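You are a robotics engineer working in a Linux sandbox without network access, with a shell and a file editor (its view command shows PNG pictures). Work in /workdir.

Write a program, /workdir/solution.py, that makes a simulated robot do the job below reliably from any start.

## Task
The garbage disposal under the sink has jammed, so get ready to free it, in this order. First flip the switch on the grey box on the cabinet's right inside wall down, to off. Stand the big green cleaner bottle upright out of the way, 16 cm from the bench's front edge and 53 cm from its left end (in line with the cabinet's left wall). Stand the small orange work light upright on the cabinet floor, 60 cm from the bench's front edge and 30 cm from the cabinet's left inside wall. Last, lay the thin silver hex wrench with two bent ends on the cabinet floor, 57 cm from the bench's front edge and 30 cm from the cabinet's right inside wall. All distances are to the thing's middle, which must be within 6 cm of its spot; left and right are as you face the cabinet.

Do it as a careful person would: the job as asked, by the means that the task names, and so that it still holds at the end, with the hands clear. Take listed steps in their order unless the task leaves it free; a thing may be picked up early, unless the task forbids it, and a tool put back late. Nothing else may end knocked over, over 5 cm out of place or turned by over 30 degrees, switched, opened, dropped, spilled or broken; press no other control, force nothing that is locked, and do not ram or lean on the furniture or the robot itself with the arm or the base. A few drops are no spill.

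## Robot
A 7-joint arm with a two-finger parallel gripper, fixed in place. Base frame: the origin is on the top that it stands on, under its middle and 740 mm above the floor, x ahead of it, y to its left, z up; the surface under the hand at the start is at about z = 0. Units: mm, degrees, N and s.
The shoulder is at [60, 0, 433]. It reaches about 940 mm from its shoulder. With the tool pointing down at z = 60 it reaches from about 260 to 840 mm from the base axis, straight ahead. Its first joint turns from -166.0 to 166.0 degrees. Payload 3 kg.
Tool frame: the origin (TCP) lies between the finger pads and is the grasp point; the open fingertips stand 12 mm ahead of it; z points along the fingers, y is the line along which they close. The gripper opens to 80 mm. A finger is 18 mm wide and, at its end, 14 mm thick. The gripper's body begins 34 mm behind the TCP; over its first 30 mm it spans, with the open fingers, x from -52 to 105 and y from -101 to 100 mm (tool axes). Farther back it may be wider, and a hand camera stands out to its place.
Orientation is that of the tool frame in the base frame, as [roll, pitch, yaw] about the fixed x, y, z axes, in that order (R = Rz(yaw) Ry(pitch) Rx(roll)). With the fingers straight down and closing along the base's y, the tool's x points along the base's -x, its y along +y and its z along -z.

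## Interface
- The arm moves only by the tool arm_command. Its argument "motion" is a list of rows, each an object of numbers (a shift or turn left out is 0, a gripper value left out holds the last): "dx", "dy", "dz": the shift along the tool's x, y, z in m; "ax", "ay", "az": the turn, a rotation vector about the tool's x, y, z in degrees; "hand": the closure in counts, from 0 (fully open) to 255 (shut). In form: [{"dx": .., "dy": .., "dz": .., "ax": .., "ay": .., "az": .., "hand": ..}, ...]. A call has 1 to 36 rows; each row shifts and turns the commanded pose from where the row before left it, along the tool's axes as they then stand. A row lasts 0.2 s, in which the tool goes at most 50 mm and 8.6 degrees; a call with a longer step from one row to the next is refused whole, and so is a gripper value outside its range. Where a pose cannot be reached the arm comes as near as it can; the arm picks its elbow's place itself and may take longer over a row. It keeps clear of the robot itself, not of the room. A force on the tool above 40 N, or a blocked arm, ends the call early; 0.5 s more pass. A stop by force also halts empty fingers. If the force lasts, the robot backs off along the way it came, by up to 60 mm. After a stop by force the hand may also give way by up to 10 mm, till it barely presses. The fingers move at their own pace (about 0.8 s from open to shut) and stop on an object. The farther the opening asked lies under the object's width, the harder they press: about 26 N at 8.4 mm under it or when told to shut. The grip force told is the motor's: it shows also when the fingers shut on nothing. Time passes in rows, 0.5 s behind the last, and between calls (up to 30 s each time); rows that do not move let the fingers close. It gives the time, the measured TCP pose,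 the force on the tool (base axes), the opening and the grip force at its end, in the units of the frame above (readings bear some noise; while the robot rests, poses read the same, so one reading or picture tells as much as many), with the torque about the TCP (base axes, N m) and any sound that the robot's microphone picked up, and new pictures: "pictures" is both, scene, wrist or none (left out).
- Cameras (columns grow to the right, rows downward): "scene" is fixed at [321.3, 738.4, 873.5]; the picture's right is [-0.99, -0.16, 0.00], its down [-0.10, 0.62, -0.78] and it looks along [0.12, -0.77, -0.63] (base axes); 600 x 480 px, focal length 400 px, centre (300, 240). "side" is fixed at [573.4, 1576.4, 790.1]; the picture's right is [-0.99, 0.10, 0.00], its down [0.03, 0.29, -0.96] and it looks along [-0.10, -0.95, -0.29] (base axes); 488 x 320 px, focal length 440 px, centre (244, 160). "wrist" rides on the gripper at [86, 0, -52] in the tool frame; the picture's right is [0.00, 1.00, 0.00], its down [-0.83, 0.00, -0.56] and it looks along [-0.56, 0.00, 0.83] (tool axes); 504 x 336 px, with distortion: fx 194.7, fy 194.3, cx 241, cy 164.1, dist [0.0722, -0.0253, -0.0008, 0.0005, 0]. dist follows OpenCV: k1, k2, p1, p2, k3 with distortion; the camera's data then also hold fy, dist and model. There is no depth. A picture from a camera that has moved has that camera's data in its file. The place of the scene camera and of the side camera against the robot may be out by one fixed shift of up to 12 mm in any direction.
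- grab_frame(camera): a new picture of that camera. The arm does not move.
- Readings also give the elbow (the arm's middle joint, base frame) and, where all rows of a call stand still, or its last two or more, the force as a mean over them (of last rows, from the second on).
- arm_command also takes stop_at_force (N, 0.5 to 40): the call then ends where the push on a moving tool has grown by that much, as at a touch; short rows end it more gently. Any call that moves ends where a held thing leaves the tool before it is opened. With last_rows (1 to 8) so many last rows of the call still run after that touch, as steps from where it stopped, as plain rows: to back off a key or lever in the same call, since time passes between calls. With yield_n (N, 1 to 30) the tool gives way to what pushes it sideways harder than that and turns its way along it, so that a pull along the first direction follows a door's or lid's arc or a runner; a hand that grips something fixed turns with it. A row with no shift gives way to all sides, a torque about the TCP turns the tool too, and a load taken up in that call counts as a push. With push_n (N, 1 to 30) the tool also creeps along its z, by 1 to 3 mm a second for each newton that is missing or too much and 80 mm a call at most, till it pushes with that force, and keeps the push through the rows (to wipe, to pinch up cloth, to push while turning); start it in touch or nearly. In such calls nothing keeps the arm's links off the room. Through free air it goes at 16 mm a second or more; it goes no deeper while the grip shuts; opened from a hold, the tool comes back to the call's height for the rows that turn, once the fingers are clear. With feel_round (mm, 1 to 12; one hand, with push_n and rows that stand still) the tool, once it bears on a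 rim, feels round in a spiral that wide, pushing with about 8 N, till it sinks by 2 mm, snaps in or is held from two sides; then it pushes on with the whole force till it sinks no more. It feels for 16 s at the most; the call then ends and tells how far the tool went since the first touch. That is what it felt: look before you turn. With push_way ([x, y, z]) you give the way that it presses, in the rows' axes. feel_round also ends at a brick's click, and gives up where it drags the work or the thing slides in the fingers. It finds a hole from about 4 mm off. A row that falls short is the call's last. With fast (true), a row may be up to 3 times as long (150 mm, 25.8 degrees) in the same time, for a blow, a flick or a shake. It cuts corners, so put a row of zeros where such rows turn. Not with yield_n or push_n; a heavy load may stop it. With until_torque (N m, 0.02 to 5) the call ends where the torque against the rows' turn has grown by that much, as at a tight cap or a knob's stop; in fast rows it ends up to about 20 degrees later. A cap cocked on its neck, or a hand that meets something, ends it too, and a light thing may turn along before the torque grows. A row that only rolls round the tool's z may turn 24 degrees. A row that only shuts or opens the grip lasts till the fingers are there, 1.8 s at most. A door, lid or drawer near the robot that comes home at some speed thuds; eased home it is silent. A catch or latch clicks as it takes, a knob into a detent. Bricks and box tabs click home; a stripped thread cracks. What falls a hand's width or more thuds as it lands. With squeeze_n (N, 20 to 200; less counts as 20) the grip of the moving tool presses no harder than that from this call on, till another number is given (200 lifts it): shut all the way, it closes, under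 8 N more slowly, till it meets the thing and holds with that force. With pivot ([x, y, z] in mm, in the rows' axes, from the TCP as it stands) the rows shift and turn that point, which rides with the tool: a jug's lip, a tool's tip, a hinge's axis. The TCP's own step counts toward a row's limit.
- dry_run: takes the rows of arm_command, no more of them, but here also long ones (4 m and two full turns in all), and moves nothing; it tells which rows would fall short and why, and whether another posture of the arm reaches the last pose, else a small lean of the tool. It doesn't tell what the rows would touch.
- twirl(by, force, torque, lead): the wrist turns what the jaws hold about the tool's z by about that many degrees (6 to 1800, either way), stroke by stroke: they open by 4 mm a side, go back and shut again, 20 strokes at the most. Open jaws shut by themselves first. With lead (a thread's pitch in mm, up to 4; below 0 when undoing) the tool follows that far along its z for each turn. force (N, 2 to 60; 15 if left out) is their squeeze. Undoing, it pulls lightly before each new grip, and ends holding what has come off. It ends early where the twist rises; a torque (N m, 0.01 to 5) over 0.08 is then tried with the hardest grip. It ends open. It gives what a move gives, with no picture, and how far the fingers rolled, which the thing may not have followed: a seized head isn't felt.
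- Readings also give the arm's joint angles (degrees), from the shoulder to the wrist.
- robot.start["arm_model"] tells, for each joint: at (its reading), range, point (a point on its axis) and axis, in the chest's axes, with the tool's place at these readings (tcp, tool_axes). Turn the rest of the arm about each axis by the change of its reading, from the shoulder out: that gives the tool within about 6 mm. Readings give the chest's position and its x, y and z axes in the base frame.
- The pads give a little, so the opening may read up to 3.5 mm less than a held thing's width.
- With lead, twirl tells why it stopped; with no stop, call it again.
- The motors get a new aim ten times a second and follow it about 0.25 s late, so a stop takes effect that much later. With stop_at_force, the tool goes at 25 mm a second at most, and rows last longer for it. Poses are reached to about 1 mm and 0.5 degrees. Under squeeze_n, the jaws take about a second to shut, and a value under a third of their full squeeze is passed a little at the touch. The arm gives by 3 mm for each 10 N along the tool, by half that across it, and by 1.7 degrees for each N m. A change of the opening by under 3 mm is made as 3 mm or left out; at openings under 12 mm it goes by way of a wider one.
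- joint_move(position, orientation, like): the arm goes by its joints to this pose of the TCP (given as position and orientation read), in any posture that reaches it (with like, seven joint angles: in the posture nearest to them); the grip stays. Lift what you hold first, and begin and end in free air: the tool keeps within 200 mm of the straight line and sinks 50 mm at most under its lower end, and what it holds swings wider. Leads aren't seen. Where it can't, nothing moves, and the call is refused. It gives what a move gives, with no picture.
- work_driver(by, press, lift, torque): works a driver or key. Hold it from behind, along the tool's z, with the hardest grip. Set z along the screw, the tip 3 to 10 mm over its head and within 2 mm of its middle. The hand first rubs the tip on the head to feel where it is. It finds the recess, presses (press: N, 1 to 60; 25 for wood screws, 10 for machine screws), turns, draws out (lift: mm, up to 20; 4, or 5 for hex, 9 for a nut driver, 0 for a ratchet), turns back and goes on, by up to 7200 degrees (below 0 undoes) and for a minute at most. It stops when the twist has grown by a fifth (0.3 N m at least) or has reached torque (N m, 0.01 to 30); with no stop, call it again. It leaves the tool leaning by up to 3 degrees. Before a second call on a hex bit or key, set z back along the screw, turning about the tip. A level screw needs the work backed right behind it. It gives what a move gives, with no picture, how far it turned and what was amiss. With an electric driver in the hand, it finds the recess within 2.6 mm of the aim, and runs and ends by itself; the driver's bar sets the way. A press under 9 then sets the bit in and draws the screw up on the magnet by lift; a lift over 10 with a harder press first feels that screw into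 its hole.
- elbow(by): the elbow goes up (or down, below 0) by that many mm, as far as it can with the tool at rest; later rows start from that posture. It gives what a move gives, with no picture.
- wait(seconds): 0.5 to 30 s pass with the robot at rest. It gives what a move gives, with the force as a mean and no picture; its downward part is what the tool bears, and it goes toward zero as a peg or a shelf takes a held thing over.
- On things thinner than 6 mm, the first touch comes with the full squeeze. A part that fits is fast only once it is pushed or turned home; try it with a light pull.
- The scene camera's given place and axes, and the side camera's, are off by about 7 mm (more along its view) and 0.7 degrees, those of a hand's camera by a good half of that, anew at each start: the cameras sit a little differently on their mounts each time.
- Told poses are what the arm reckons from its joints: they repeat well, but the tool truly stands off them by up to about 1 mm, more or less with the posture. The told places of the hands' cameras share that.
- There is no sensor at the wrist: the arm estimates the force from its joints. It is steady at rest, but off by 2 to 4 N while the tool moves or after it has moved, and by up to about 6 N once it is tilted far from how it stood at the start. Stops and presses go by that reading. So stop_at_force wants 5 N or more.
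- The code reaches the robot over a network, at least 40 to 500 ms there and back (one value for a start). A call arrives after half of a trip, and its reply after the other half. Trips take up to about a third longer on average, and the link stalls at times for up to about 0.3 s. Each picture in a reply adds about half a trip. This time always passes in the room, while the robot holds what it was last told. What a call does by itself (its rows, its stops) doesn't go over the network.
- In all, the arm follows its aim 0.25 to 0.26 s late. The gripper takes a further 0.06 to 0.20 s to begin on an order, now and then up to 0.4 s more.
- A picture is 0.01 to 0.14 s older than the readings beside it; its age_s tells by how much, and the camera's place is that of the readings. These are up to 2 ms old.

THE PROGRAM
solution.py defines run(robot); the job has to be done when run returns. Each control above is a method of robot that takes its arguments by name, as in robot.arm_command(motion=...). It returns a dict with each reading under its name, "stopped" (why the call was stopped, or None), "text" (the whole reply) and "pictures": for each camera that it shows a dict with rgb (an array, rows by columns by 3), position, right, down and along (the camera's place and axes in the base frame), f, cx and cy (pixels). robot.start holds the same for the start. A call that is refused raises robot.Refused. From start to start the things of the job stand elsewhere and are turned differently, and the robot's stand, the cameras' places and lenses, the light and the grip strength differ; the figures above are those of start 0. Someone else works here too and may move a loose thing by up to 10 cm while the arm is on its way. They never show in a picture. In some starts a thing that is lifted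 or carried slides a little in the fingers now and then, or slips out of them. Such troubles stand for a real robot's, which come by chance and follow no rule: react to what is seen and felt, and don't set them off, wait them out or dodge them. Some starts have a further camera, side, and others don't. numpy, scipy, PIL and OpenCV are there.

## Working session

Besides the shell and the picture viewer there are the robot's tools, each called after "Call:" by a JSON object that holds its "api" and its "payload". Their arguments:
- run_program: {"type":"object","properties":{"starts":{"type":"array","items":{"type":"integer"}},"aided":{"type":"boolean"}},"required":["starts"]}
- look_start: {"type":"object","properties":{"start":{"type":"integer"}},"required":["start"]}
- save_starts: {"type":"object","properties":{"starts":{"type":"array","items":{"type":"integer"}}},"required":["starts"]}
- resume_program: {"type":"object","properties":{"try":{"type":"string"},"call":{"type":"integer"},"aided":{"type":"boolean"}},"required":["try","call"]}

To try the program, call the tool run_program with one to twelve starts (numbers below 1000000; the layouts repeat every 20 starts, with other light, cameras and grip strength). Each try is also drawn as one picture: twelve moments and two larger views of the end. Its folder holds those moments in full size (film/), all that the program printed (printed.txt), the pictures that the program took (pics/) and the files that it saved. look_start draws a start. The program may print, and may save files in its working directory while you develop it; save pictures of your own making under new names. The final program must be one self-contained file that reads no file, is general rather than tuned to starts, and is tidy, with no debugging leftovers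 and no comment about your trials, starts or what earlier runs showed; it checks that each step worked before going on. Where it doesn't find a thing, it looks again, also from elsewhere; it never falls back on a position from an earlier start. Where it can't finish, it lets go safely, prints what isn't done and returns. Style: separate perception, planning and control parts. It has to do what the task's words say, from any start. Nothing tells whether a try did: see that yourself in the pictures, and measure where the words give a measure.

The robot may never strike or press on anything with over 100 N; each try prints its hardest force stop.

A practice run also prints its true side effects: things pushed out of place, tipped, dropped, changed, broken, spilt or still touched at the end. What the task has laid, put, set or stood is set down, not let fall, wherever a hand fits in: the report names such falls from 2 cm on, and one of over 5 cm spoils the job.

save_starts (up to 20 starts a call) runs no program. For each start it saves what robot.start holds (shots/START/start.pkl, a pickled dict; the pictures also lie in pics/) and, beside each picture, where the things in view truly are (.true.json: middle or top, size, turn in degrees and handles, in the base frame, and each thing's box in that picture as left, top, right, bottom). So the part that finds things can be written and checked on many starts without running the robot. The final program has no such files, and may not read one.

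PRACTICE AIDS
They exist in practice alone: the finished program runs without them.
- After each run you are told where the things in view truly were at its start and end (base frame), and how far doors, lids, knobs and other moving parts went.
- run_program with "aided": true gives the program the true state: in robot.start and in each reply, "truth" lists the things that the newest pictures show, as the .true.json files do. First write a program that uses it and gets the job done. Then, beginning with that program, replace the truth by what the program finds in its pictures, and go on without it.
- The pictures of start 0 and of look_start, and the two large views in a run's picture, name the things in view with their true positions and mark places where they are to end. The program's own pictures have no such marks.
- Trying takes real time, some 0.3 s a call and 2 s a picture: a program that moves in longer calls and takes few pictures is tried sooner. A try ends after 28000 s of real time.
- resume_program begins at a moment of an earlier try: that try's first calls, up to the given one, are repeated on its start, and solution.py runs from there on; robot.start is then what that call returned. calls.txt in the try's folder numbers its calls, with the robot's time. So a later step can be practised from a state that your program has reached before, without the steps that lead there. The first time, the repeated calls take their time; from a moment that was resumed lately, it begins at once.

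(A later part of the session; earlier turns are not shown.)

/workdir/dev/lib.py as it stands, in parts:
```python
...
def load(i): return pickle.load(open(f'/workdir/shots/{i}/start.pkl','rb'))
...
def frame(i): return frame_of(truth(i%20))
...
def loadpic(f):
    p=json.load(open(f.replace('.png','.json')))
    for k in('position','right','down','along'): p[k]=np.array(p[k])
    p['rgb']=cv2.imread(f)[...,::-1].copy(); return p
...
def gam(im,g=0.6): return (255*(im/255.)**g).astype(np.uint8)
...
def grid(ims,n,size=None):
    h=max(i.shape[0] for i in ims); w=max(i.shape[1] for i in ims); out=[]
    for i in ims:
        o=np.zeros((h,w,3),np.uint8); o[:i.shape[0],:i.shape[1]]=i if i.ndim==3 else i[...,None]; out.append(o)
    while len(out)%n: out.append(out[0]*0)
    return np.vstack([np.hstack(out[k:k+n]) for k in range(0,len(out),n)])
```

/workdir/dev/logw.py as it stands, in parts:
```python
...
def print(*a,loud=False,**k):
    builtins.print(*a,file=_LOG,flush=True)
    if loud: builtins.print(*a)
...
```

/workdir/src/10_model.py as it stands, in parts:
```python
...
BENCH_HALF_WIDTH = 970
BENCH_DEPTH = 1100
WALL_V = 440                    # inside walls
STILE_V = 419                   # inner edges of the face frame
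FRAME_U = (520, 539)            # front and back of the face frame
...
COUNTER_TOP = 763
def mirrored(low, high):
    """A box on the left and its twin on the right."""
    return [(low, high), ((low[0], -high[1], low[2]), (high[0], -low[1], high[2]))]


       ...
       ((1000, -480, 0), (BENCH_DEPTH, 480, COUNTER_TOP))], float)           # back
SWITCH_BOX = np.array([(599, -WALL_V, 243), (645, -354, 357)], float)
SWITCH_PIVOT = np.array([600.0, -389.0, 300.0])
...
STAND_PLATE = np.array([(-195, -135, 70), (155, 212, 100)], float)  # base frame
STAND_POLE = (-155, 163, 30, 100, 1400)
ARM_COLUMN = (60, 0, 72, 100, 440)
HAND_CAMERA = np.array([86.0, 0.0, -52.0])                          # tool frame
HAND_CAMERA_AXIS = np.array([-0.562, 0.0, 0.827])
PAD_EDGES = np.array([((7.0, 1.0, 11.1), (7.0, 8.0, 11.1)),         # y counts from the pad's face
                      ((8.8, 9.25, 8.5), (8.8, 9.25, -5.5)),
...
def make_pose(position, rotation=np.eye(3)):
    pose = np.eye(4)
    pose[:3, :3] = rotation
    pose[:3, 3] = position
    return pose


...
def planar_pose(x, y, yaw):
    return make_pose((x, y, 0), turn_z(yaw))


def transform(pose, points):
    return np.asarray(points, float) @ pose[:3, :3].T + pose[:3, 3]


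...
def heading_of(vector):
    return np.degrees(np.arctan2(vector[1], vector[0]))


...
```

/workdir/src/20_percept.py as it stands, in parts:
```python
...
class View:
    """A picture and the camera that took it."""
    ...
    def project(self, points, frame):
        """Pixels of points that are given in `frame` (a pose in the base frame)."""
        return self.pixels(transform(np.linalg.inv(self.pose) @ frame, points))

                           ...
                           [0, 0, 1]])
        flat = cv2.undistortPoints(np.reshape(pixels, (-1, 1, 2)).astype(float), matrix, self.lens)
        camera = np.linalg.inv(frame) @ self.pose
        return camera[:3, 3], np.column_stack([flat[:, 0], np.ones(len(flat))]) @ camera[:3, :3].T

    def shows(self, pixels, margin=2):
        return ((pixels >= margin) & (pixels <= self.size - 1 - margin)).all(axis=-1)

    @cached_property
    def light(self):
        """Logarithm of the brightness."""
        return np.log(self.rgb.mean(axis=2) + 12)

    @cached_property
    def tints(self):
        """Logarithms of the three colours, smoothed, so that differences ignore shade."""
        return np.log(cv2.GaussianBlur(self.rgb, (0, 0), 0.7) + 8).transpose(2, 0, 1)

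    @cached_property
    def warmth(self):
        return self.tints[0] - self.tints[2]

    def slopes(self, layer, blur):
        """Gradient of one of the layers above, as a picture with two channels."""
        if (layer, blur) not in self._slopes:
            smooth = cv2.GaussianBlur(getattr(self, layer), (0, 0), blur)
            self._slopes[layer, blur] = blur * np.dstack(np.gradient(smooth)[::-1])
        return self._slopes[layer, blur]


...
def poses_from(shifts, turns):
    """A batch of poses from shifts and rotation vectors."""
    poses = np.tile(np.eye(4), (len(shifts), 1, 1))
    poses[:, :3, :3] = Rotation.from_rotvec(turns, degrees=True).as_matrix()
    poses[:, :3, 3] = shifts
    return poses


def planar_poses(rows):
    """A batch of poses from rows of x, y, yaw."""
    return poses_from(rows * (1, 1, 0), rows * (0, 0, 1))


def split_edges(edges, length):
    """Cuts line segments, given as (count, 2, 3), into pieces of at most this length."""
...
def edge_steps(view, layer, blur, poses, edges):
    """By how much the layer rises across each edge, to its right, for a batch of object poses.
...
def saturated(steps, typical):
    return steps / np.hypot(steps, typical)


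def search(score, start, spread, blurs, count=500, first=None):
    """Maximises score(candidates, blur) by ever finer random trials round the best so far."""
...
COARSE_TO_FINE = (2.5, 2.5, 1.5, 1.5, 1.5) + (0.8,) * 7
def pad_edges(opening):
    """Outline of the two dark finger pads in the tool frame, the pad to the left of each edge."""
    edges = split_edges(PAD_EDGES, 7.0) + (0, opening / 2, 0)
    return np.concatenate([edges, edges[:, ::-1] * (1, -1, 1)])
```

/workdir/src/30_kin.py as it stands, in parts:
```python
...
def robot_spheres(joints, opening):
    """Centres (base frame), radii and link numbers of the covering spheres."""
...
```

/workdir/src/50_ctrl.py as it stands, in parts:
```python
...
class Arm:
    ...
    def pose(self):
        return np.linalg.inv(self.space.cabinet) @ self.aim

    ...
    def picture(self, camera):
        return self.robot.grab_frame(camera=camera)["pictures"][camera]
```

View /workdir/viz/a.png

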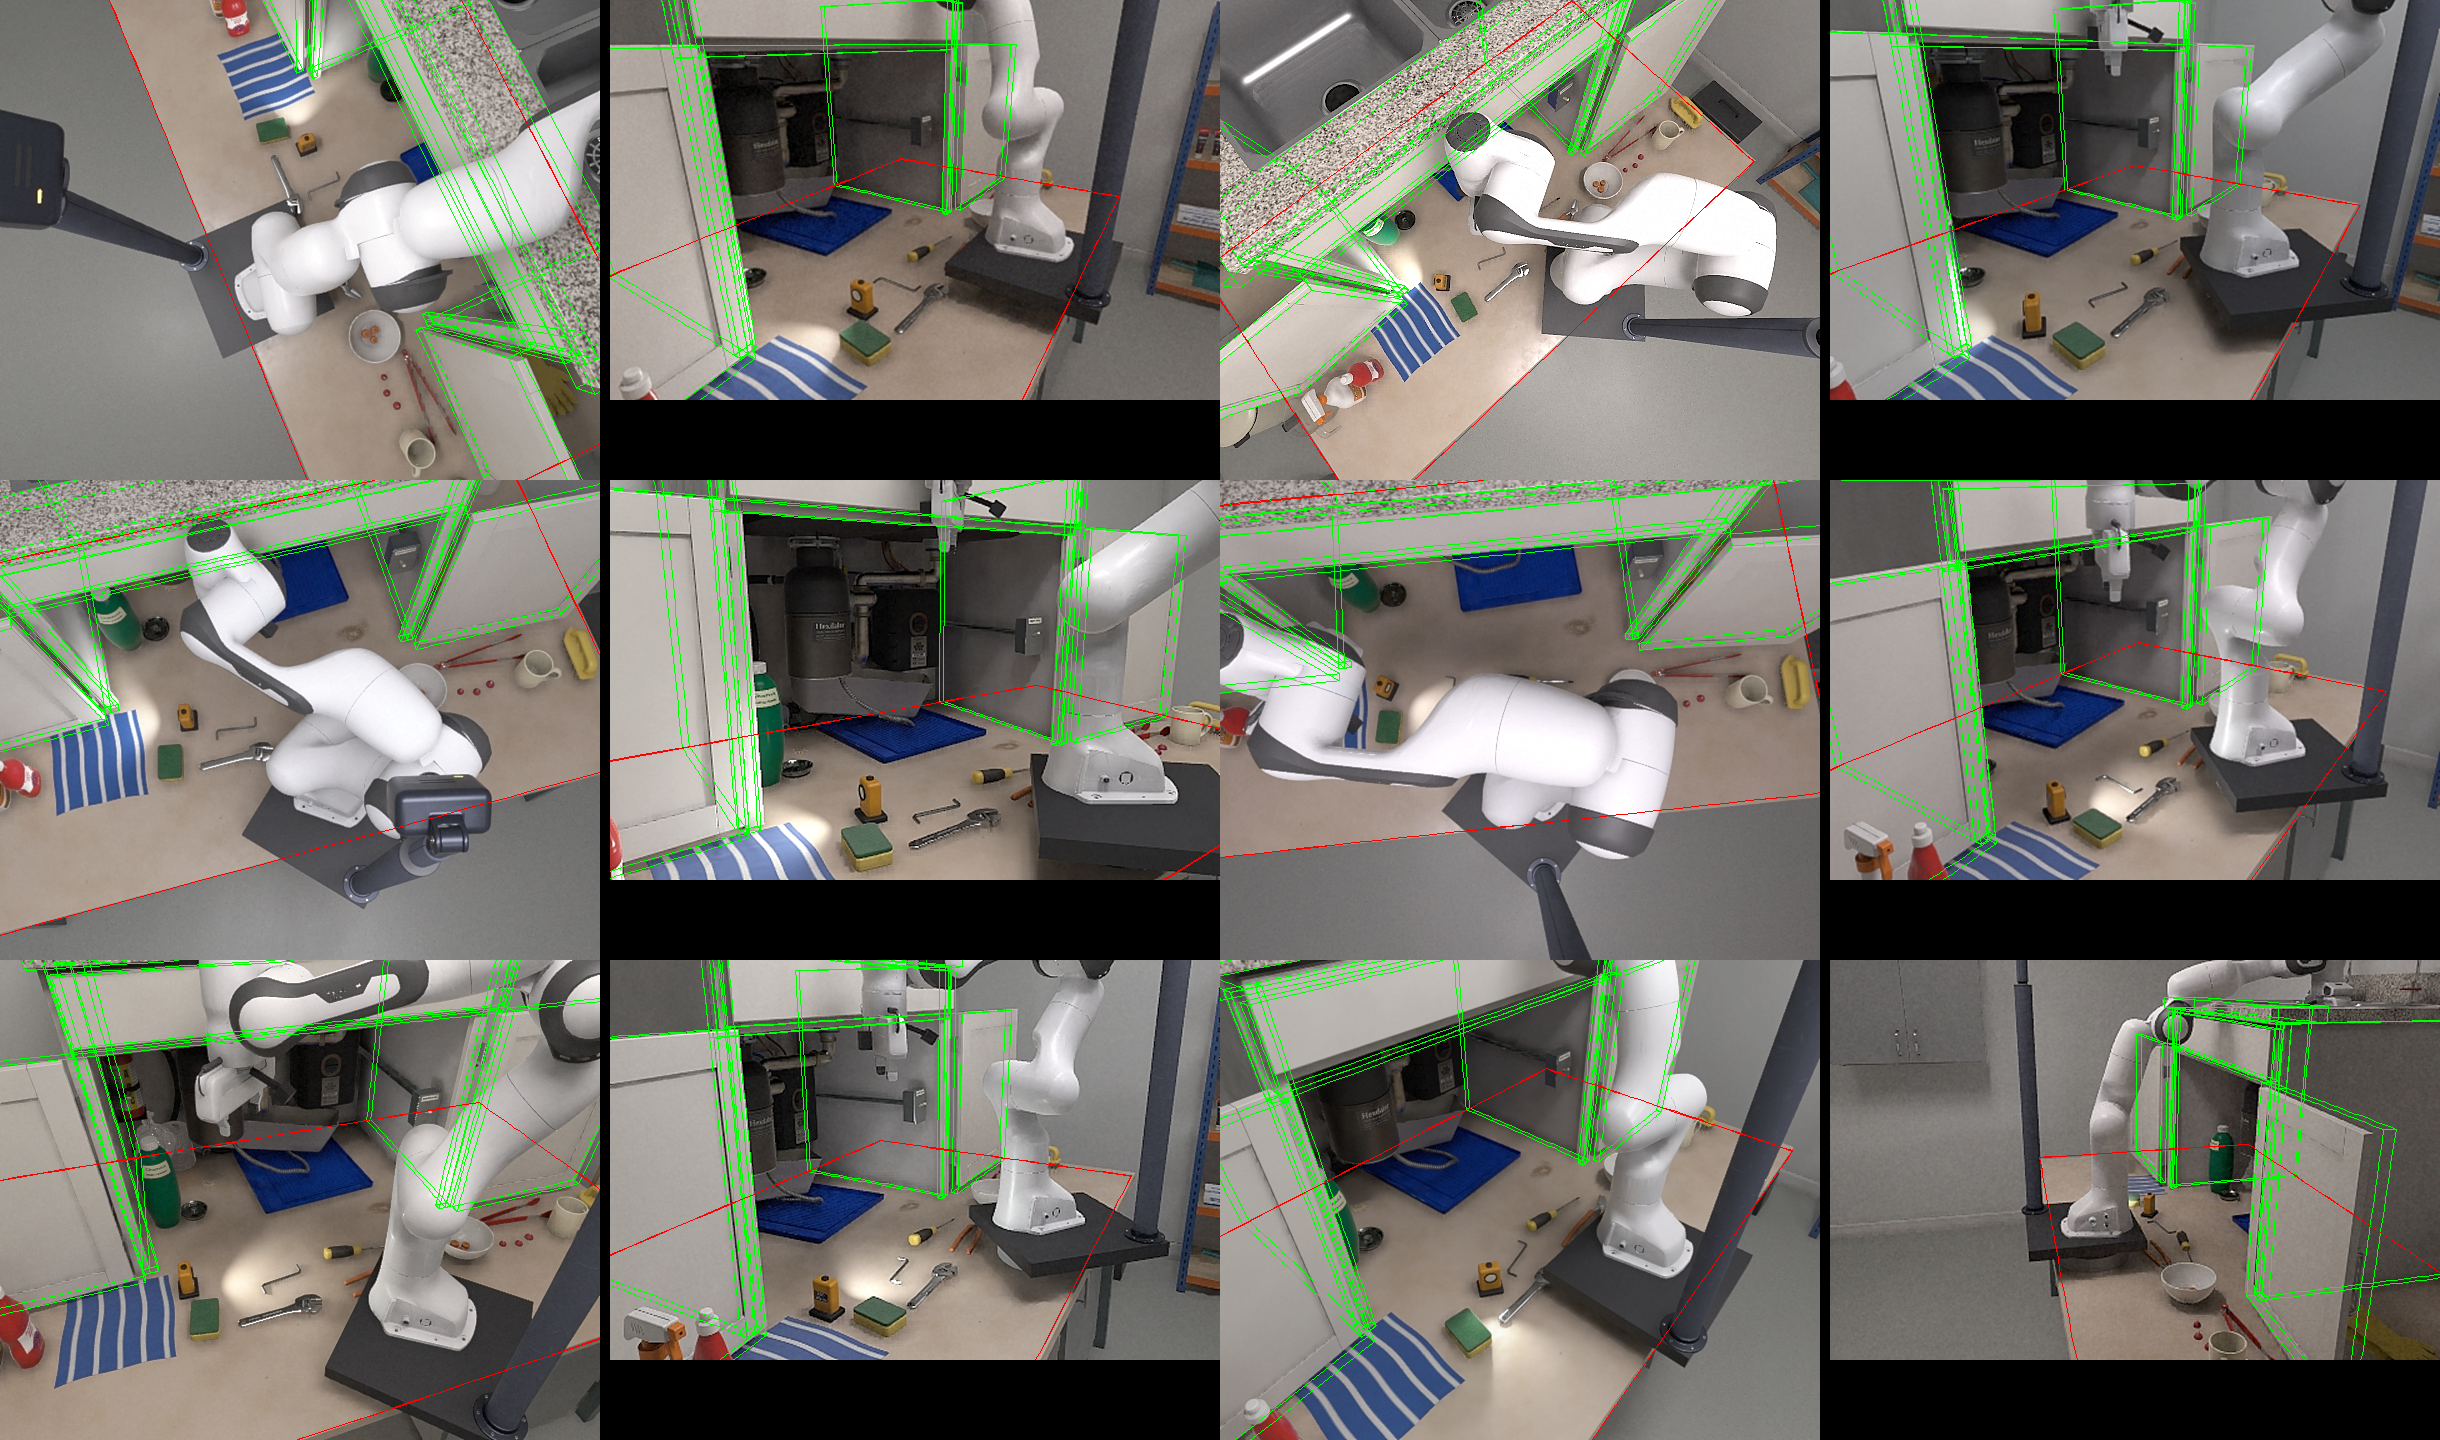

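```bash
cd /workdir && cat > src/22_cabinet.py <<'E'
def hand_camera_error(pictures, opening):
    """How the hand camera is shifted from its told place, judged by the fingers in its pictures."""
    views, edges = [View(picture) for picture in pictures], pad_edges(opening)
    camera = make_pose(HAND_CAMERA, Rotation.from_euler("zy", (90, HAND_CAMERA_TILT), True).as_matrix())
    tool = np.linalg.inv(camera)

    def score(shifts, blur):
        poses = tool @ poses_from(shifts, 0 * shifts)
        return sum(saturated(-edge_steps(view, "light", blur, poses, edges), 0.3).mean(axis=1)
                   for view in views)

    shift, _ = search(score, np.zeros(3), (13, 13, 16), COARSE_TO_FINE, first=4000)
    return tool @ make_pose(-shift) @ camera


def behind_boxes(origins, offsets, boxes):
    """Which sight lines meet one of the boxes on their way. The first axis holds the coordinates."""
    inverse = 1 / np.where(offsets == 0, np.float32(1e-6), offsets)
    blocked = np.zeros(offsets.shape[1:], bool)
    for box in np.asarray(boxes, offsets.dtype):
        enter, leave = 0.0, 0.99
        for origin, slope, low, high in zip(origins, inverse, *box):
            a, b = (low - origin) * slope, (high - origin) * slope
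            enter, leave = np.maximum(enter, np.minimum(a, b)), np.minimum(leave, np.maximum(a, b))
        blocked |= enter < leave
    return blocked


def behind_robot(origin, offsets, joints, opening):
    """Which sight lines (base frame) pass through or near the robot and its stand."""
    centres, radii, _ = robot_spheres(joints, opening)
    posts = [(x, y, z, radius + 10) for x, y, radius, bottom, top in (STAND_POLE, ARM_COLUMN)
             for z in np.arange(bottom, top, radius)]
    spheres = np.vstack([np.column_stack([centres[0], 1.1 * radii]), posts])
    spheres = spheres[np.linalg.norm(spheres[:, :3] - origin, axis=1) > spheres[:, 3] + 30]
    towards = spheres[:, :3] - origin
    share = np.clip(offsets @ towards.T / (offsets ** 2).sum(axis=1, keepdims=True), 0, 1)
    miss = np.linalg.norm(share[..., None] * offsets[:, None] - towards, axis=2)
    return (miss < spheres[:, 3]).any(axis=1) | behind_boxes(origin, offsets.T, [STAND_PLATE])


class BenchEvidence:
    """Sight lines of one view, with how much each looks like the beige bench or speckled counter."""

    def __init__(self, view, joints, opening, count=4000):
        pixels = np.random.default_rng(2).uniform(3, view.size - 4, (count, 2))
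        origin, rays = view.rays(pixels, np.eye(4))
        offsets = rays * (origin[2] / np.maximum(-rays[:, 2:], 0.02))
        column, row = np.round(pixels).astype(int).T
        red, green, blue = view.tints[:, row, column]
        plain = (red - green > -0.12) & (red - green < 0.35) & (blue - green < 0.15) & (green > 3.9)
        kept = plain & ~behind_robot(origin, offsets, joints, opening)
        self.origin, self.offsets = np.float32(origin), np.float32(offsets[kept])
        self.warm = np.clip((red - blue)[kept], *np.percentile(red - blue, [20, 85]))
        self.rough = np.clip(view.roughness[row, column][kept], 0.02, 0.07)

    def agreement(self, cabinets):
        """How well each pose of a batch explains the picture."""
        inverse = np.float32(np.linalg.inv(cabinets))
        origins = (inverse[:, :3, :3] @ self.origin + inverse[:, :3, 3]).T[..., None]
        offsets = np.ascontiguousarray((inverse[:, :3, :3] @ self.offsets.T).transpose(1, 0, 2))
        u, v, z = origins + offsets
        bench = ((u > 0) & (u < FRAME_U[0] + 300) & (np.abs(v) < BENCH_HALF_WIDTH) & (z < 1)
                 & ~behind_boxes(origins, offsets, SCREENS))
        counter = behind_boxes(origins, offsets, [COUNTER_FRONT])
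        return (bench @ (self.warm - self.warm.mean()) / 0.2
                + counter @ (self.rough - self.rough.mean()) / 0.05) / 4000


def find_cabinet_roughly(views, joints, opening):
    """Pose of the cabinet in the base frame, from where the bench and the counter show."""
    evidence = [BenchEvidence(view, joints, opening) for view in views]

    def score(stands, _):
        return sum(part.agreement(np.linalg.inv(planar_poses(stands))) for part in evidence)

    stand, value = search(score, np.array([150.0, 0, 0]), (200, 450, 90), range(12), count=200, first=1500)
    return np.linalg.inv(planar_pose(*stand)), value
E
python - <<'E'
import re
s=open('/workdir/src/10_model.py').read()
s=s.replace("HAND_CAMERA_AXIS = np.array([-0.562, 0.0, 0.827])\n","HAND_CAMERA_TILT = -34.2                                            # about the tool's y\n")
s=s.replace("SWITCH_BOX = ","""COUNTER_FRONT = ((493, -480, 725), (590, 480, COUNTER_TOP))
SCREENS = np.array(                                                          # what hides the bench
    mirrored((520, STILE_V + 15, 0), (BENCH_DEPTH, 458, 725))
    + mirrored((478, 451, 15), (495, 905, 590))
    + [((500, -470, 585), (BENCH_DEPTH, 470, COUNTER_TOP))], float)
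SWITCH_BOX = """,1)
open('/workdir/src/10_model.py','w').write(s)
s=open('/workdir/src/20_percept.py').read()
s=s.replace('''    def slopes(self''','''    @cached_property
    def roughness(self):
        """Strength of fine speckle; single edges don't count."""
        detail = np.abs(self.light - cv2.GaussianBlur(self.light, (0, 0), 2.5))
        return cv2.medianBlur(np.uint8(np.minimum(detail, 0.25) * 1000), 11) / 1000

    def slopes(self''')
open('/workdir/src/20_percept.py','w').write(s)
E
cat > dev/pp.py <<'E'
import numpy as np,time,sys
from lib import *
exec(''.join(open(f).read() for f in sorted(glob.glob('/workdir/src/[1-4]*.py'))))
np.set_printoptions(suppress=True,linewidth=200,precision=2)
def draw(im,view,pose,edges,k,col=(0,255,0)):
    px=(view.pixels(transform(pose,edges))+.5)*k-.5
    for a,b in px:
        if np.isfinite(a).all() and np.isfinite(b).all(): cv2.line(im,tuple((a*8).round().astype(int)),tuple((b*8).round().astype(int)),col,1,cv2.LINE_AA,3)
def show(view,k,g=0.7): return gam(cv2.resize(view.rgb[...,::-1].astype(np.uint8),None,fx=k,fy=k,interpolation=cv2.INTER_CUBIC),g)
def wrists(d): return sorted(glob.glob(f'/workdir/runs/{d}/pics/*_wrist.png'))
def cerr(C,est,at=(500,0,0)):
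    D=np.linalg.inv(C)@est; return np.array([*(transform(D,at)-at)[:2],heading_of(D[:3,0])])
STARTS=list(range(20))+list(range(40,80))
E
cat > dev/p9.py <<'E'
from pp import *
s=load(0); p=s['pictures']['wrist']; T=make_pose(s['position'],Rotation.from_euler('xyz',s['orientation'],degrees=True).as_matrix())
print(np.linalg.inv(T)@View(p).pose); print(Rotation.from_euler("zy", (90, HAND_CAMERA_TILT), True).as_matrix())
for cams in (('scene',),('scene','side','wrist')):
  E=[]
  for i in STARTS:
    s=load(i); t=time.time()
    est,val=find_cabinet_roughly([View(s['pictures'][c]) for c in cams],s['joint angles'],80); e=cerr(frame(i),est); E.append(e)
    if np.abs(e*[1,1,10]).max()>28: print(i,e,round(val,3),round(time.time()-t,1))
  print(cams,np.mean(E,0),np.std(E,0),np.abs(E).max(0))
E
cd dev && time python p9.py
```

```text
[[  0.    -0.83  -0.56  86.9 ]
 [  1.    -0.     0.     0.55]
 [ -0.    -0.56   0.83 -52.1 ]
 [  0.     0.     0.     1.  ]]
[[ 0.   -0.83 -0.56]
 [ 1.    0.    0.  ]
 [ 0.   -0.56  0.83]]
4 [ 54.65 -19.9    3.09] 0.091 1.4
7 [-26.01  -9.36   4.98] 0.089 1.2
43 [-40.36  10.38   3.43] 0.094 1.1
64 [37.24 11.89  0.48] 0.129 1.5
67 [30.24  8.19 -0.7 ] 0.138 1.2
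73 [36.05 -0.9   6.97] 0.107 1.2
('scene',) [ 7.71 -2.4   0.59] [15.49 11.97  1.36] [54.65 26.26  6.97]
4 [92.09 76.82 22.7 ] 0.17 4.1
49 [115.4   51.49  17.96] 0.212 3.1
('scene', 'side', 'wrist') [ 9.23 -1.    0.91] [19.64 14.53  3.69] [115.4   76.82  22.7 ]
real	4m42.957s
user	6m22.883s
sys	0m43.188s
```

```bash
cd /workdir/dev && cat > p8.py <<'E'
from pp import *
ims=[]
for d in ('007_start24','007_start33'):
    fs=wrists(d); C=frame(int(d.split('start')[1]))
    ps=[loadpic(f) for f in fs[1:3]]; M=hand_camera_error(ps,80)
    for p in ps:
        v=View(p,M); ims.append(show(v,2,0.7))
cv2.imwrite('../viz/a.png',grid(ims,2))
E
python p8.py
```

```text
(no output)
```

View /workdir/viz/a.png

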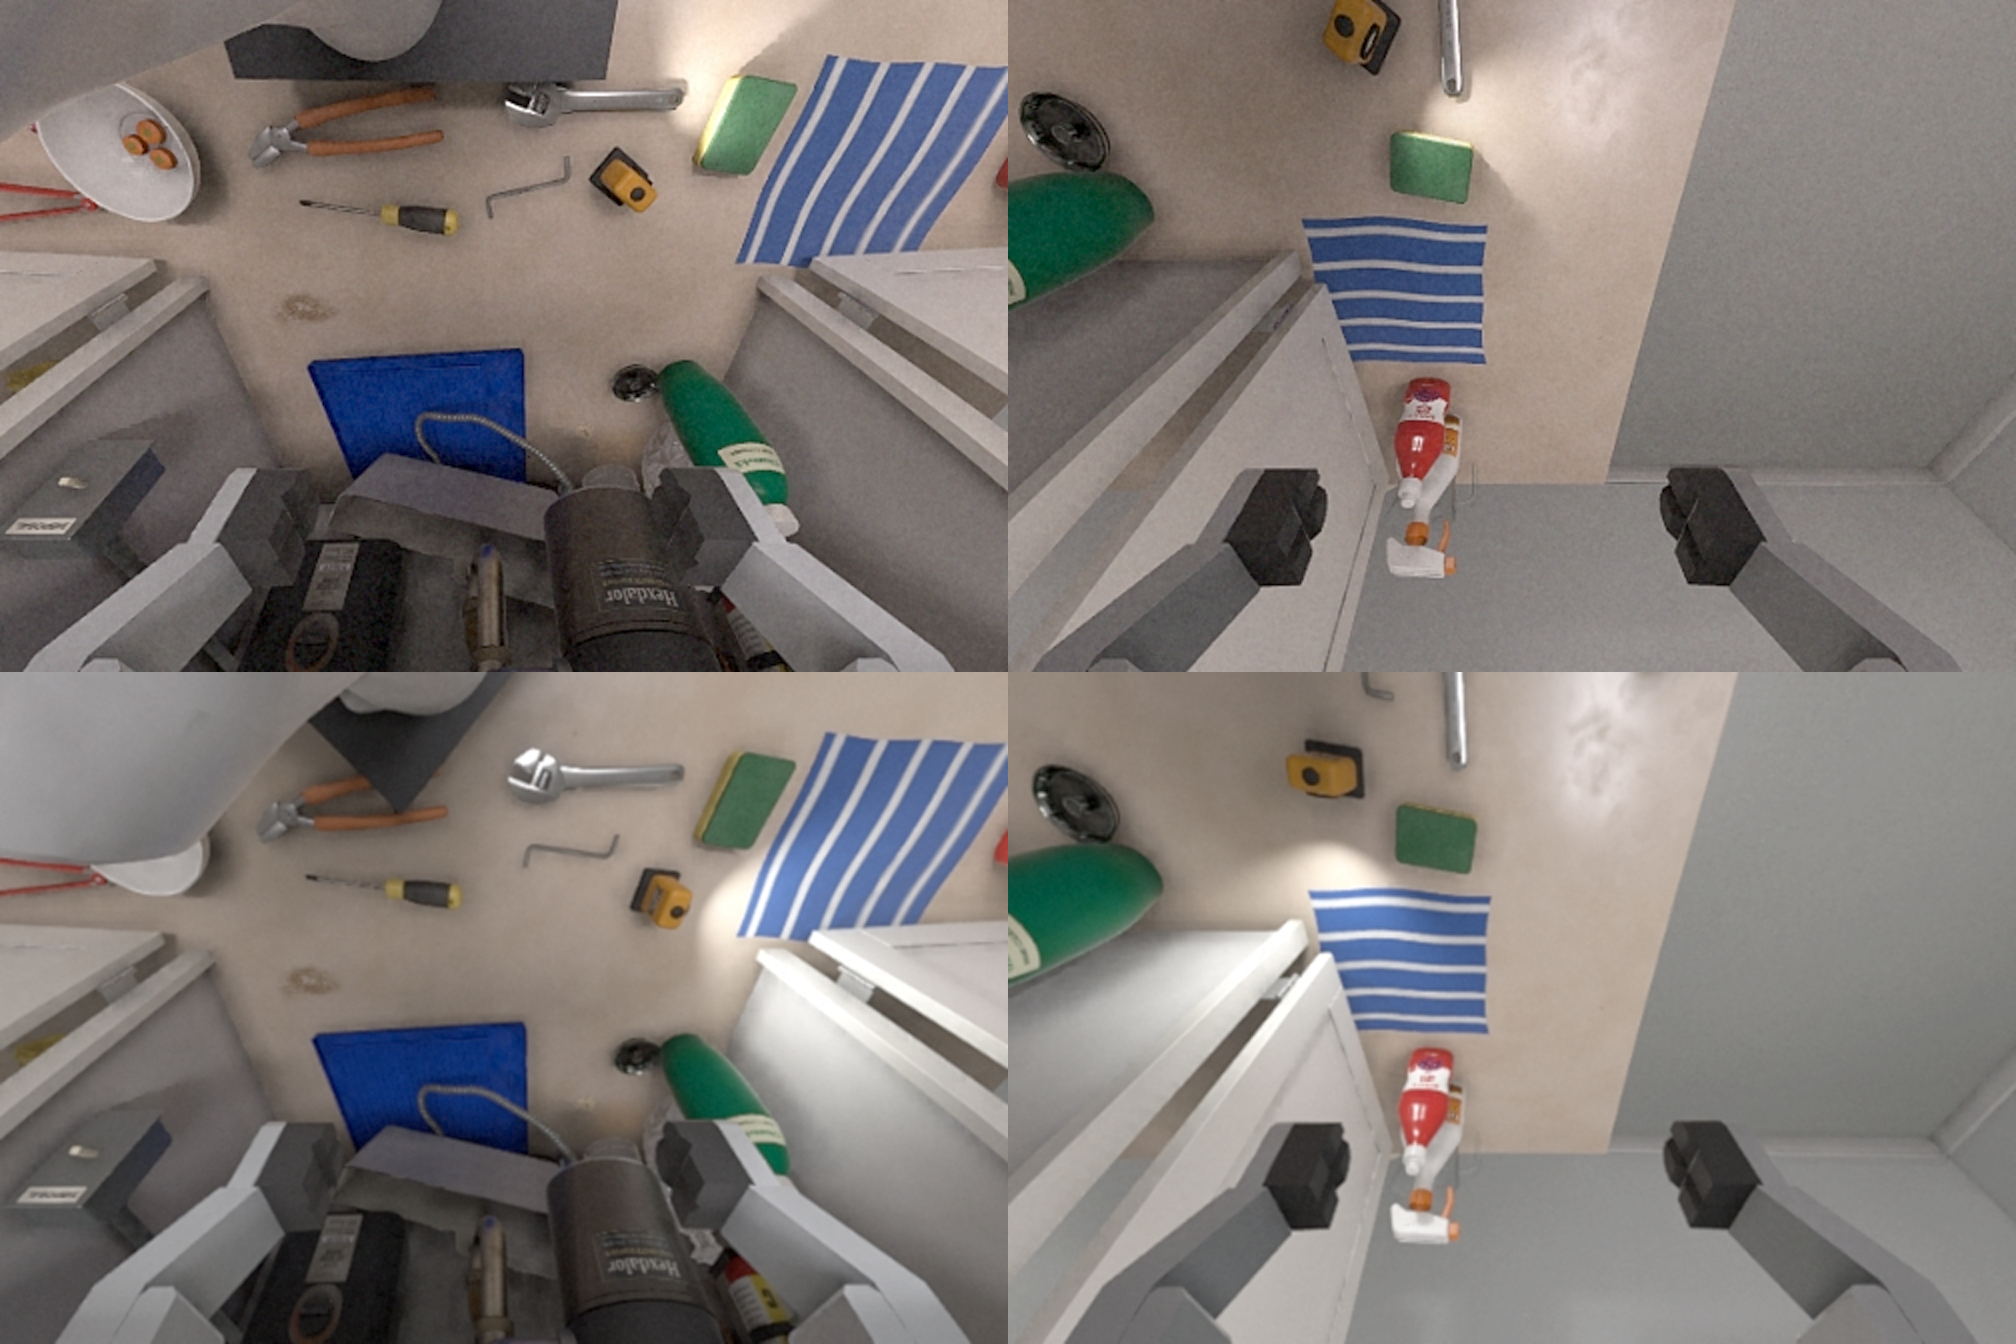

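```bash
cd /workdir && python - <<'E'
s=open('/workdir/src/10_model.py').read()
s=s.replace("SWITCH_BOX = ","""# Edges of the left half: two ends and the direction of the warmer, or the brighter, side.
WARM_EDGES = [((4, 0, 0), (4, BENCH_HALF_WIDTH, 0), (1, 0, 0)),              # bench front
              ((4, BENCH_HALF_WIDTH, 0), (450, BENCH_HALF_WIDTH, 0), (0, -1, 0)),
              ((545, WALL_V, 0), (800, WALL_V, 0), (0, -1, 0)),              # foot of the wall
              ((520, STILE_V, 0), (520, 457, 0), (-1, 0, 0)),                # foot of the stile
              ((481, 451, 15), (457, 905, 15), (-1, 0, -1))]                 # foot of the door
BRIGHT_EDGES = [((539, STILE_V, 10), (539, STILE_V, 570), (-1, 1, 0)),       # stile
                ((520, 457, 10), (520, 457, 570), (0, -1, 0)),
                ((503, 451, 15), (503, 451, 590), (-1, 0, 0)),               # door
                ((501, 0, 592), (501, 450, 592), (0, 0, 1))]                 # false drawer
SWITCH_BOX = """,1)
open('/workdir/src/10_model.py','w').write(s)
E
cat >> src/22_cabinet.py <<'E'


def edges_in_view(view, cabinet, outline, joints, opening):
    """Pieces of the outline that nothing hides, each with its warm or bright side to its right."""
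    pieces, sides = [], []
    for (a, b, side), flip in itertools.product(outline, [(1, 1, 1), (1, -1, 1)]):
        parts = split_edges([(a, b)], 45.0) * flip
        pieces += list(parts)
        sides += [np.multiply(side, flip)] * len(parts)
    pieces = np.array(pieces)
    middles = pieces.mean(axis=1)
    start, end, beside = (view.project(points, cabinet)
                          for points in (pieces[:, 0], pieces[:, 1], pieces[:, 0] + sides))
    along, across = end - start, beside - start
    wrong_way = along[:, 0] * across[:, 1] < along[:, 1] * across[:, 0]
    pieces[wrong_way] = pieces[wrong_way, ::-1]
    eye = view.pose[:3, 3]
    local_eye = transform(np.linalg.inv(cabinet), eye)
    hidden = (behind_boxes(local_eye, (middles - local_eye).T, SCREENS)
              | behind_robot(eye, transform(cabinet, middles) - eye, joints, opening))
    return pieces[~hidden & view.shows(start, -15) & view.shows(end, -15)]


def refine_cabinet(sights, cabinet, spread, blurs):
    """Lays the furniture's edges on the pictures. `sights` holds (view, joints, opening)."""
    terms = [(view, layer, typical, edges_in_view(view, cabinet, outline, joints, opening))
             for view, joints, opening in sights
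             for layer, typical, outline in (("warmth", 0.12, WARM_EDGES), ("light", 0.25, BRIGHT_EDGES))]
    terms = [term for term in terms if len(term[3])]
    middle = make_pose((FRAME_U[0] / 2, 0, 0))

    def moved(rows):
        return cabinet @ middle @ planar_poses(rows) @ np.linalg.inv(middle)

    def score(rows, blur):
        poses = moved(rows)
        steps = [saturated(edge_steps(view, layer, blur, np.linalg.inv(view.pose) @ poses, edges), typical)
                 for view, layer, typical, edges in terms]
        return np.hstack(steps).mean(axis=1)

    best, value = search(score, np.zeros(3), spread, blurs, count=300, first=2500)
    return moved(best[None])[0], value
E
cat > dev/p9.py <<'E'
from pp import *
import pickle,os
cache=pickle.load(open('rough.pkl','rb')) if os.path.exists('rough.pkl') else {}
for cams in (('scene','wrist'),('scene','side','wrist')):
  E=[];E0=[]
  for i in STARTS:
    s=load(i); t=time.time(); V={c:View(s['pictures'][c]) for c in cams}
    V['wrist']=View(s['pictures']['wrist'],hand_camera_error([s['pictures']['wrist']],80))
    if (i,cams) not in cache: cache[i,cams]=find_cabinet_roughly([V[c] for c in cams[:-1]],s['joint angles'],80)
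    est,val=cache[i,cams]; e0=cerr(frame(i),est); E0.append(e0)
    est,val=refine_cabinet([(v,s['joint angles'],80) for v in V.values()],est,(60,60,8),(5,5,3,3,3,2,2,2,2))
    e=cerr(frame(i),est); E.append(e)
    if np.abs(e*[1,1,10]).max()>20: print(i,e0,e,round(val,3),round(time.time()-t,1))
  print(cams,np.mean(E0,0),np.std(E0,0),np.abs(E0).max(0),'->',np.mean(E,0),np.std(E,0),np.abs(E).max(0))
pickle.dump(cache,open('rough.pkl','wb'))
E
cd dev && export OMP_NUM_THREADS=1 && time python p9.py
```

```text
2 [-6.83  8.39  1.27] [ 9.67 23.9   0.61] 0.509 1.3
4 [ 54.65 -19.9    3.09] [ 52.24 -27.94  -3.67] 0.625 1.4
9 [ -6.19 -14.98  -2.22] [21.29  4.08 -3.08] 0.552 1.4
16 [26.69  0.19  0.52] [20.22  1.57  0.07] 0.454 1.9
43 [-40.36  10.38   3.43] [25.8  22.51 -4.14] 0.501 1.4
64 [37.24 11.89  0.48] [23.16 19.99  0.44] 0.48 1.9
66 [ 19.03 -11.11   0.33] [ 24.87 -17.14  -0.39] 0.402 1.8
67 [30.24  8.19 -0.7 ] [16.8  49.25 -5.59] 0.316 2.0
76 [16.71 26.26  1.12] [17.7  25.17  0.91] 0.462 2.0
78 [  5.79 -18.2   -0.8 ] [ 29.39 -18.95  -3.25] 0.335 1.9
('scene', 'wrist') [ 7.71 -2.4   0.59] [15.49 11.97  1.36] [54.65 26.26  6.97] -> [ 6.12  0.15 -0.14] [11.48 12.59  1.3 ] [52.24 49.25  5.59]
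10 [-10.72  20.11   0.24] [-15.2   21.83  -0.18] 0.449 2.9
15 [-11.46   3.65   1.25] [-5.2  23.62  0.28] 0.413 2.1
64 [26.55 13.55 -0.79] [20.11 17.54  1.02] 0.331 2.7
67 [24.6   2.46 -0.84] [-28.45  16.18   2.46] 0.339 2.6
75 [ 23.67 -11.75  -0.19] [ 10.08 -21.84   0.94] 0.437 2.3
76 [15.44 23.24  0.39] [16.59 24.59  0.92] 0.295 2.5
77 [-13.94 -19.35  -0.1 ] [ -2.15 -30.77   2.2 ] 0.403 2.5
78 [  5.33 -14.97  -0.9 ] [ 29.65 -21.17  -2.82] 0.411 2.3
('scene', 'side', 'wrist') [ 6.35 -3.19  0.26] [11.28 10.3   0.72] [27.4  23.32  2.41] -> [ 0.83 -0.02  0.14] [ 8.78 10.89  0.74] [29.65 30.77  2.82]
real	4m34.368s
user	4m1.049s
sys	0m34.841s
```

```bash
cd /workdir/dev && cat > p8.py <<'E'
from pp import *
import pickle
cache=pickle.load(open('rough.pkl','rb'))
ims=[]; cams=('scene','wrist')
for i in (4,9,43,67,78,76):
    s=load(i); C=frame(i); V={c:View(s['pictures'][c]) for c in cams}
    V['wrist']=View(s['pictures']['wrist'],hand_camera_error([s['pictures']['wrist']],80))
    est,val=refine_cabinet([(v,s['joint angles'],80) for v in V.values()],cache[i,cams][0],(60,60,8),(5,5,3,3,3,2,2,2,2))
    for v in V.values():
        im=show(v,1,0.7)
        for T,col in((C,(0,255,0)),(est,(0,0,255))):
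            for o in (WARM_EDGES,BRIGHT_EDGES): draw(im,v,np.linalg.inv(v.pose)@T,edges_in_view(v,C,o,s['joint angles'],80),1,col)
        ims.append(im)
cv2.imwrite('../viz/a.png',grid(ims,4))
E
python p8.py
```

```text
(no output)
```

View /workdir/viz/a.png

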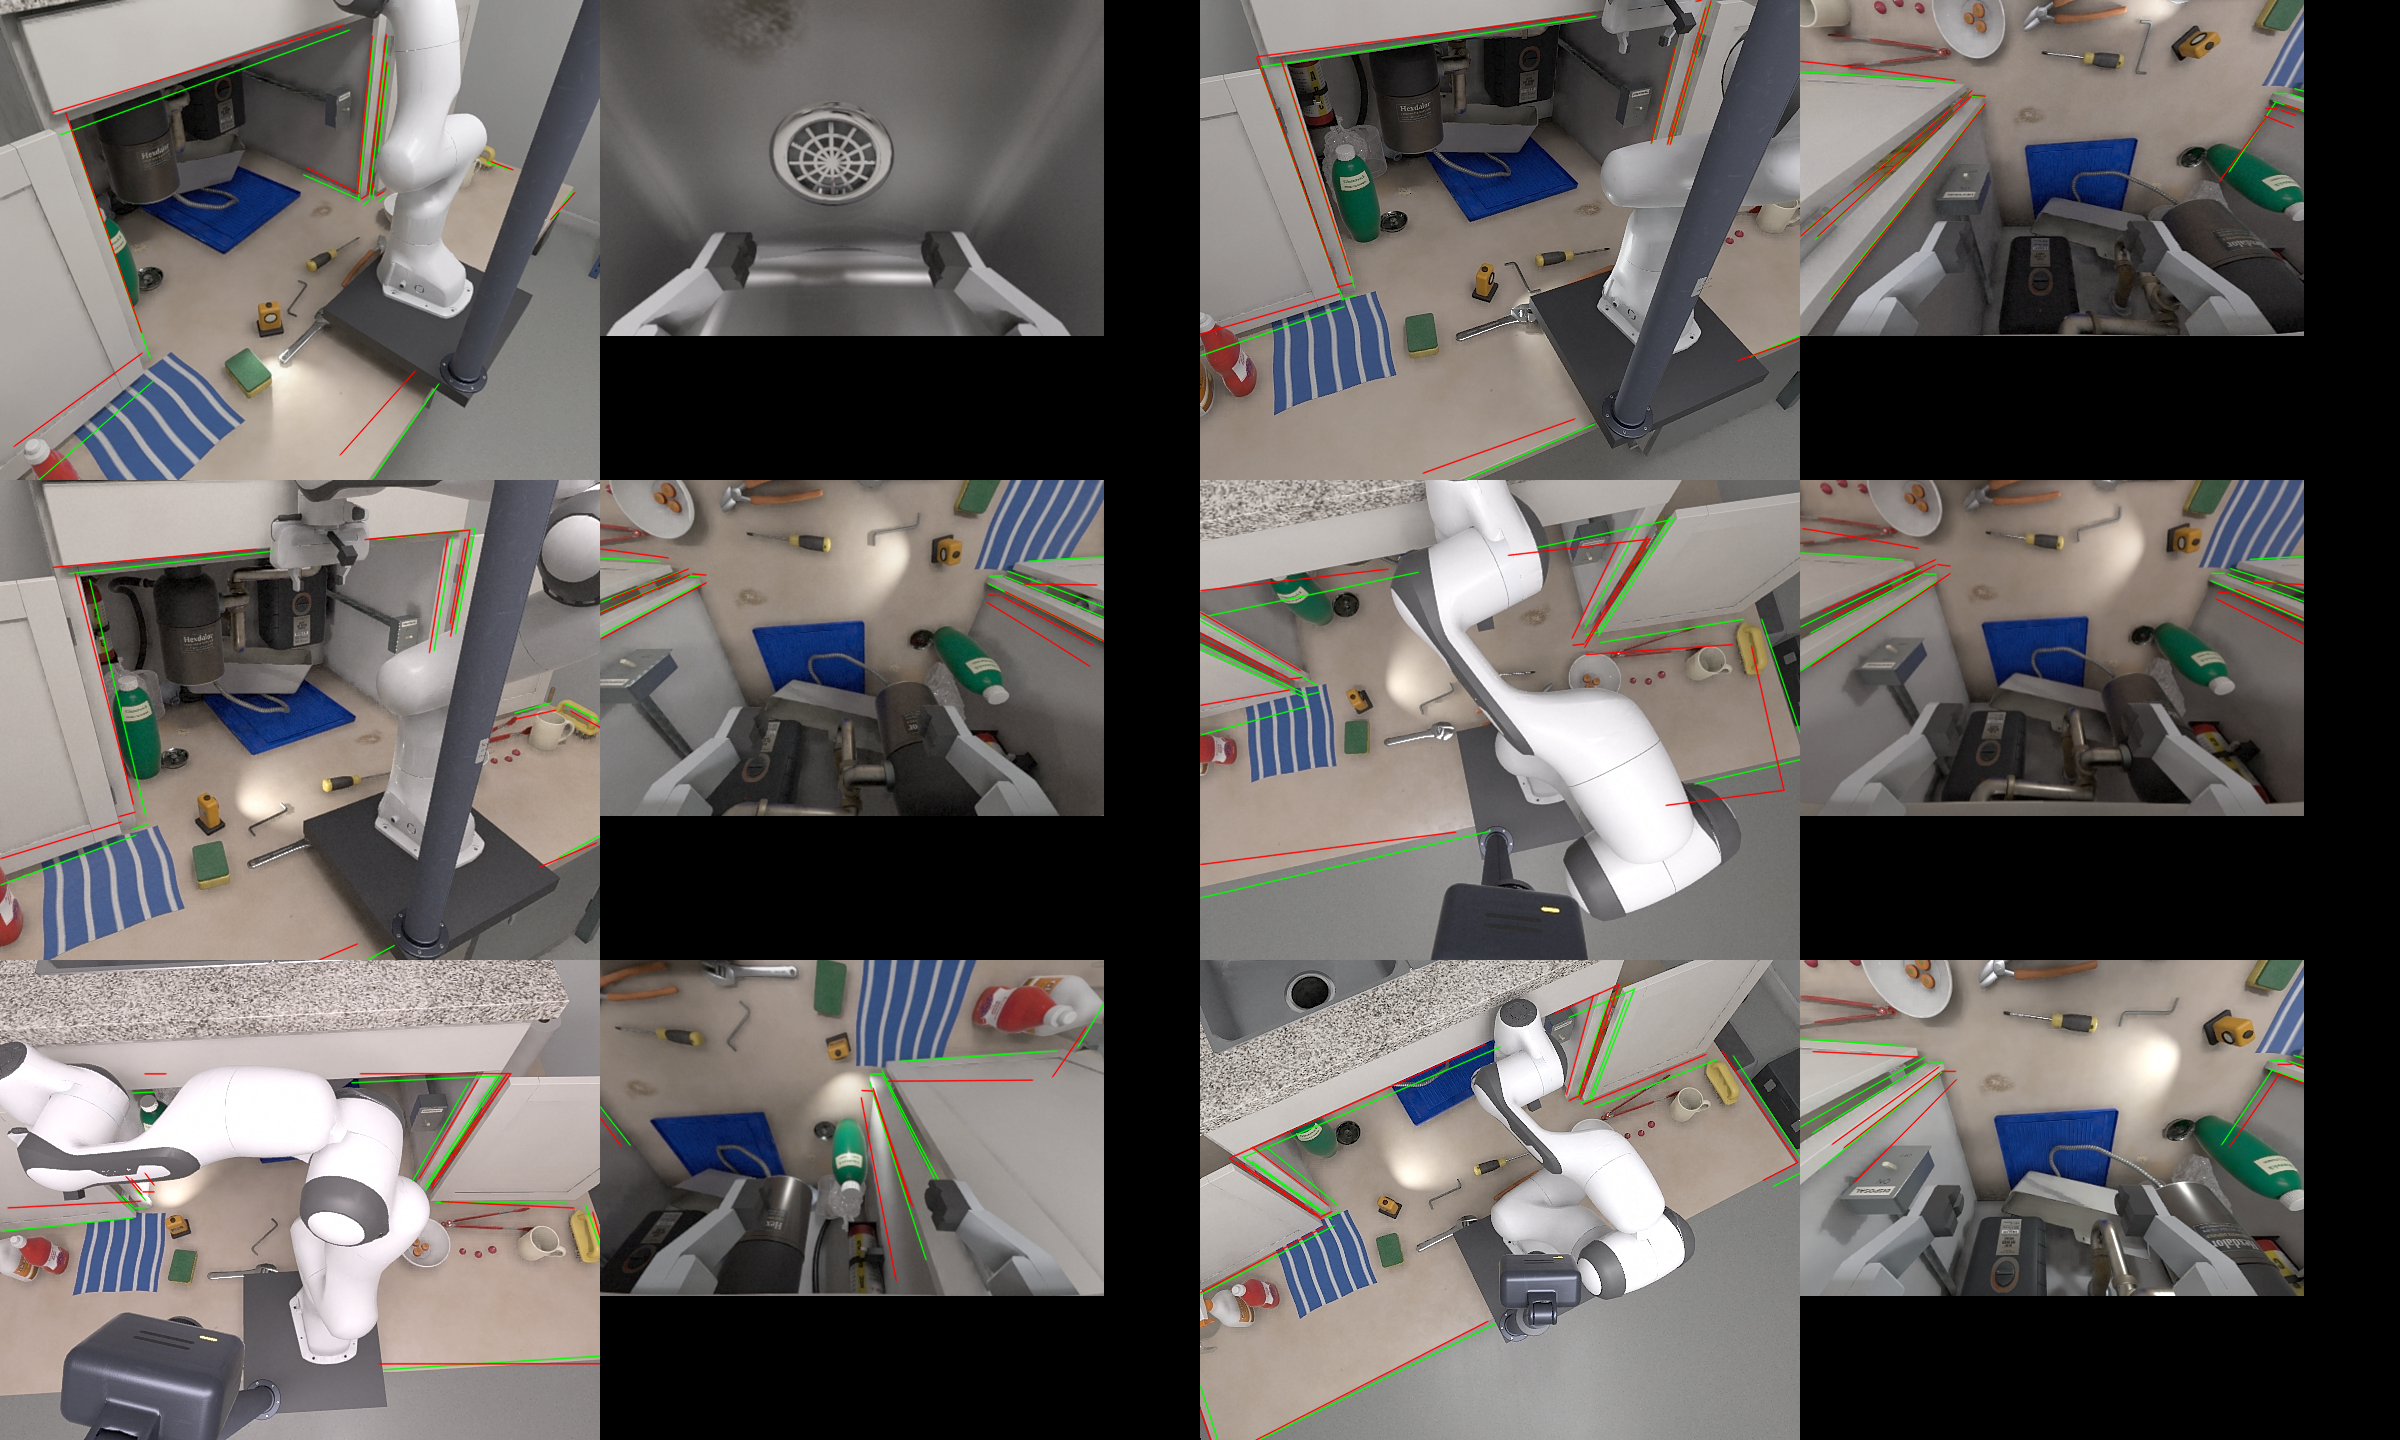

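```bash
cd /workdir/dev && cat > p10.py <<'E'
from pp import *
import pickle
acc={k:[] for k in('plate','front','top','front2')}
fix={}
for i in STARTS:
    s=load(i); C=frame(i)
    for c in('scene','side'):
        p=s['pictures'][c]; v=View(p)
        terms=[(l,t,edges_in_view(v,C,o,s['joint angles'],80)) for l,t,o in(("warmth", 0.12, WARM_EDGES), ("light", 0.25, BRIGHT_EDGES[:3]))]
        terms=[t for t in terms if len(t[2])]
        n=sum(len(t[2]) for t in terms)
        if n<50: continue
        sg=np.array([9,9,12,.7,.7,.7])
        def score(r,blur):
            P=poses_from(r[:,:3],r[:,3:])@np.linalg.inv(v.pose)@C
            return np.hstack([saturated(edge_steps(v,l,blur,P,e),t) for l,t,e in terms]).sum(1)-0.3*((r/sg)**2).sum(1)
        r,val=search(score,np.zeros(6),2.2*sg,(5,5,3,3,3,2,2,2,1.2,1.2,1.2,1.2,1.2,1.2),count=400,first=1500)
        if val/n<0.4: continue
        M=np.linalg.inv(poses_from(r[None,:3],r[None,3:])[0]); fix[i,c]=M; v=View(p,M)
        def rect(P,T):
            px=v.project(P,T); im=cv2.remap(v.rgb,*np.nan_to_num(px,nan=-9).astype(np.float32).transpose(2,0,1),cv2.INTER_LINEAR); im[~v.shows(px)]=np.nan; return im
        X,Y=np.meshgrid(np.arange(-260,260,1.),np.arange(300,-220,-1.)); acc['plate'].append(rect(np.dstack([X,Y,0*X+100]),np.eye(4)))
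        X,Y=np.meshgrid(np.arange(520,-520,-1.),np.arange(800,520,-1.)); acc['front' if c=='scene' else 'front2'].append(rect(np.dstack([0*X+501,X,Y]),C))
        X,Y=np.meshgrid(np.arange(520,-520,-1.),np.arange(700,440,-1.))
        if c=='scene': acc['top'].append(rect(np.dstack([Y,X,0*X+763]),C))
        fix[i,c,'r']=r
print(len(fix)//2); R=np.array([v for k,v in fix.items() if len(k)==3 and k[1]=='scene']); print(R.mean(0),R.std(0),np.abs(R).max(0))
pickle.dump(fix,open('fix.pkl','wb'))
ims={k:np.nan_to_num(np.nanmedian(np.array(a,np.float32),0))[...,::-1].astype(np.uint8).copy() for k,a in acc.items()}
for k,im in ims.items(): cv2.imwrite(f'../viz/m_{k}.png',im)
cv2.imwrite('../viz/a.png',grid([np.vstack([ims['front'],ims['front2'],ims['top']]),cv2.resize(gam(ims['plate']),None,fx=1.5,fy=1.5)],2))
E
export OMP_NUM_THREADS=1; time python p10.py 2>&1 | grep -v Warn
```

```text
  ims={k:np.nan_to_num(np.nanmedian(np.array(a,np.float32),0))[...,::-1].astype(np.uint8).copy() for k,a in acc.items()}
113
[ 0.64  2.02 -7.88  0.17 -0.11 -0.15] [ 6.43  6.69 10.5   0.42  0.46  0.53] [18.2  16.89 29.79  1.06  1.01  1.26]
real	0m53.853s
user	0m49.842s
sys	0m4.791s
```

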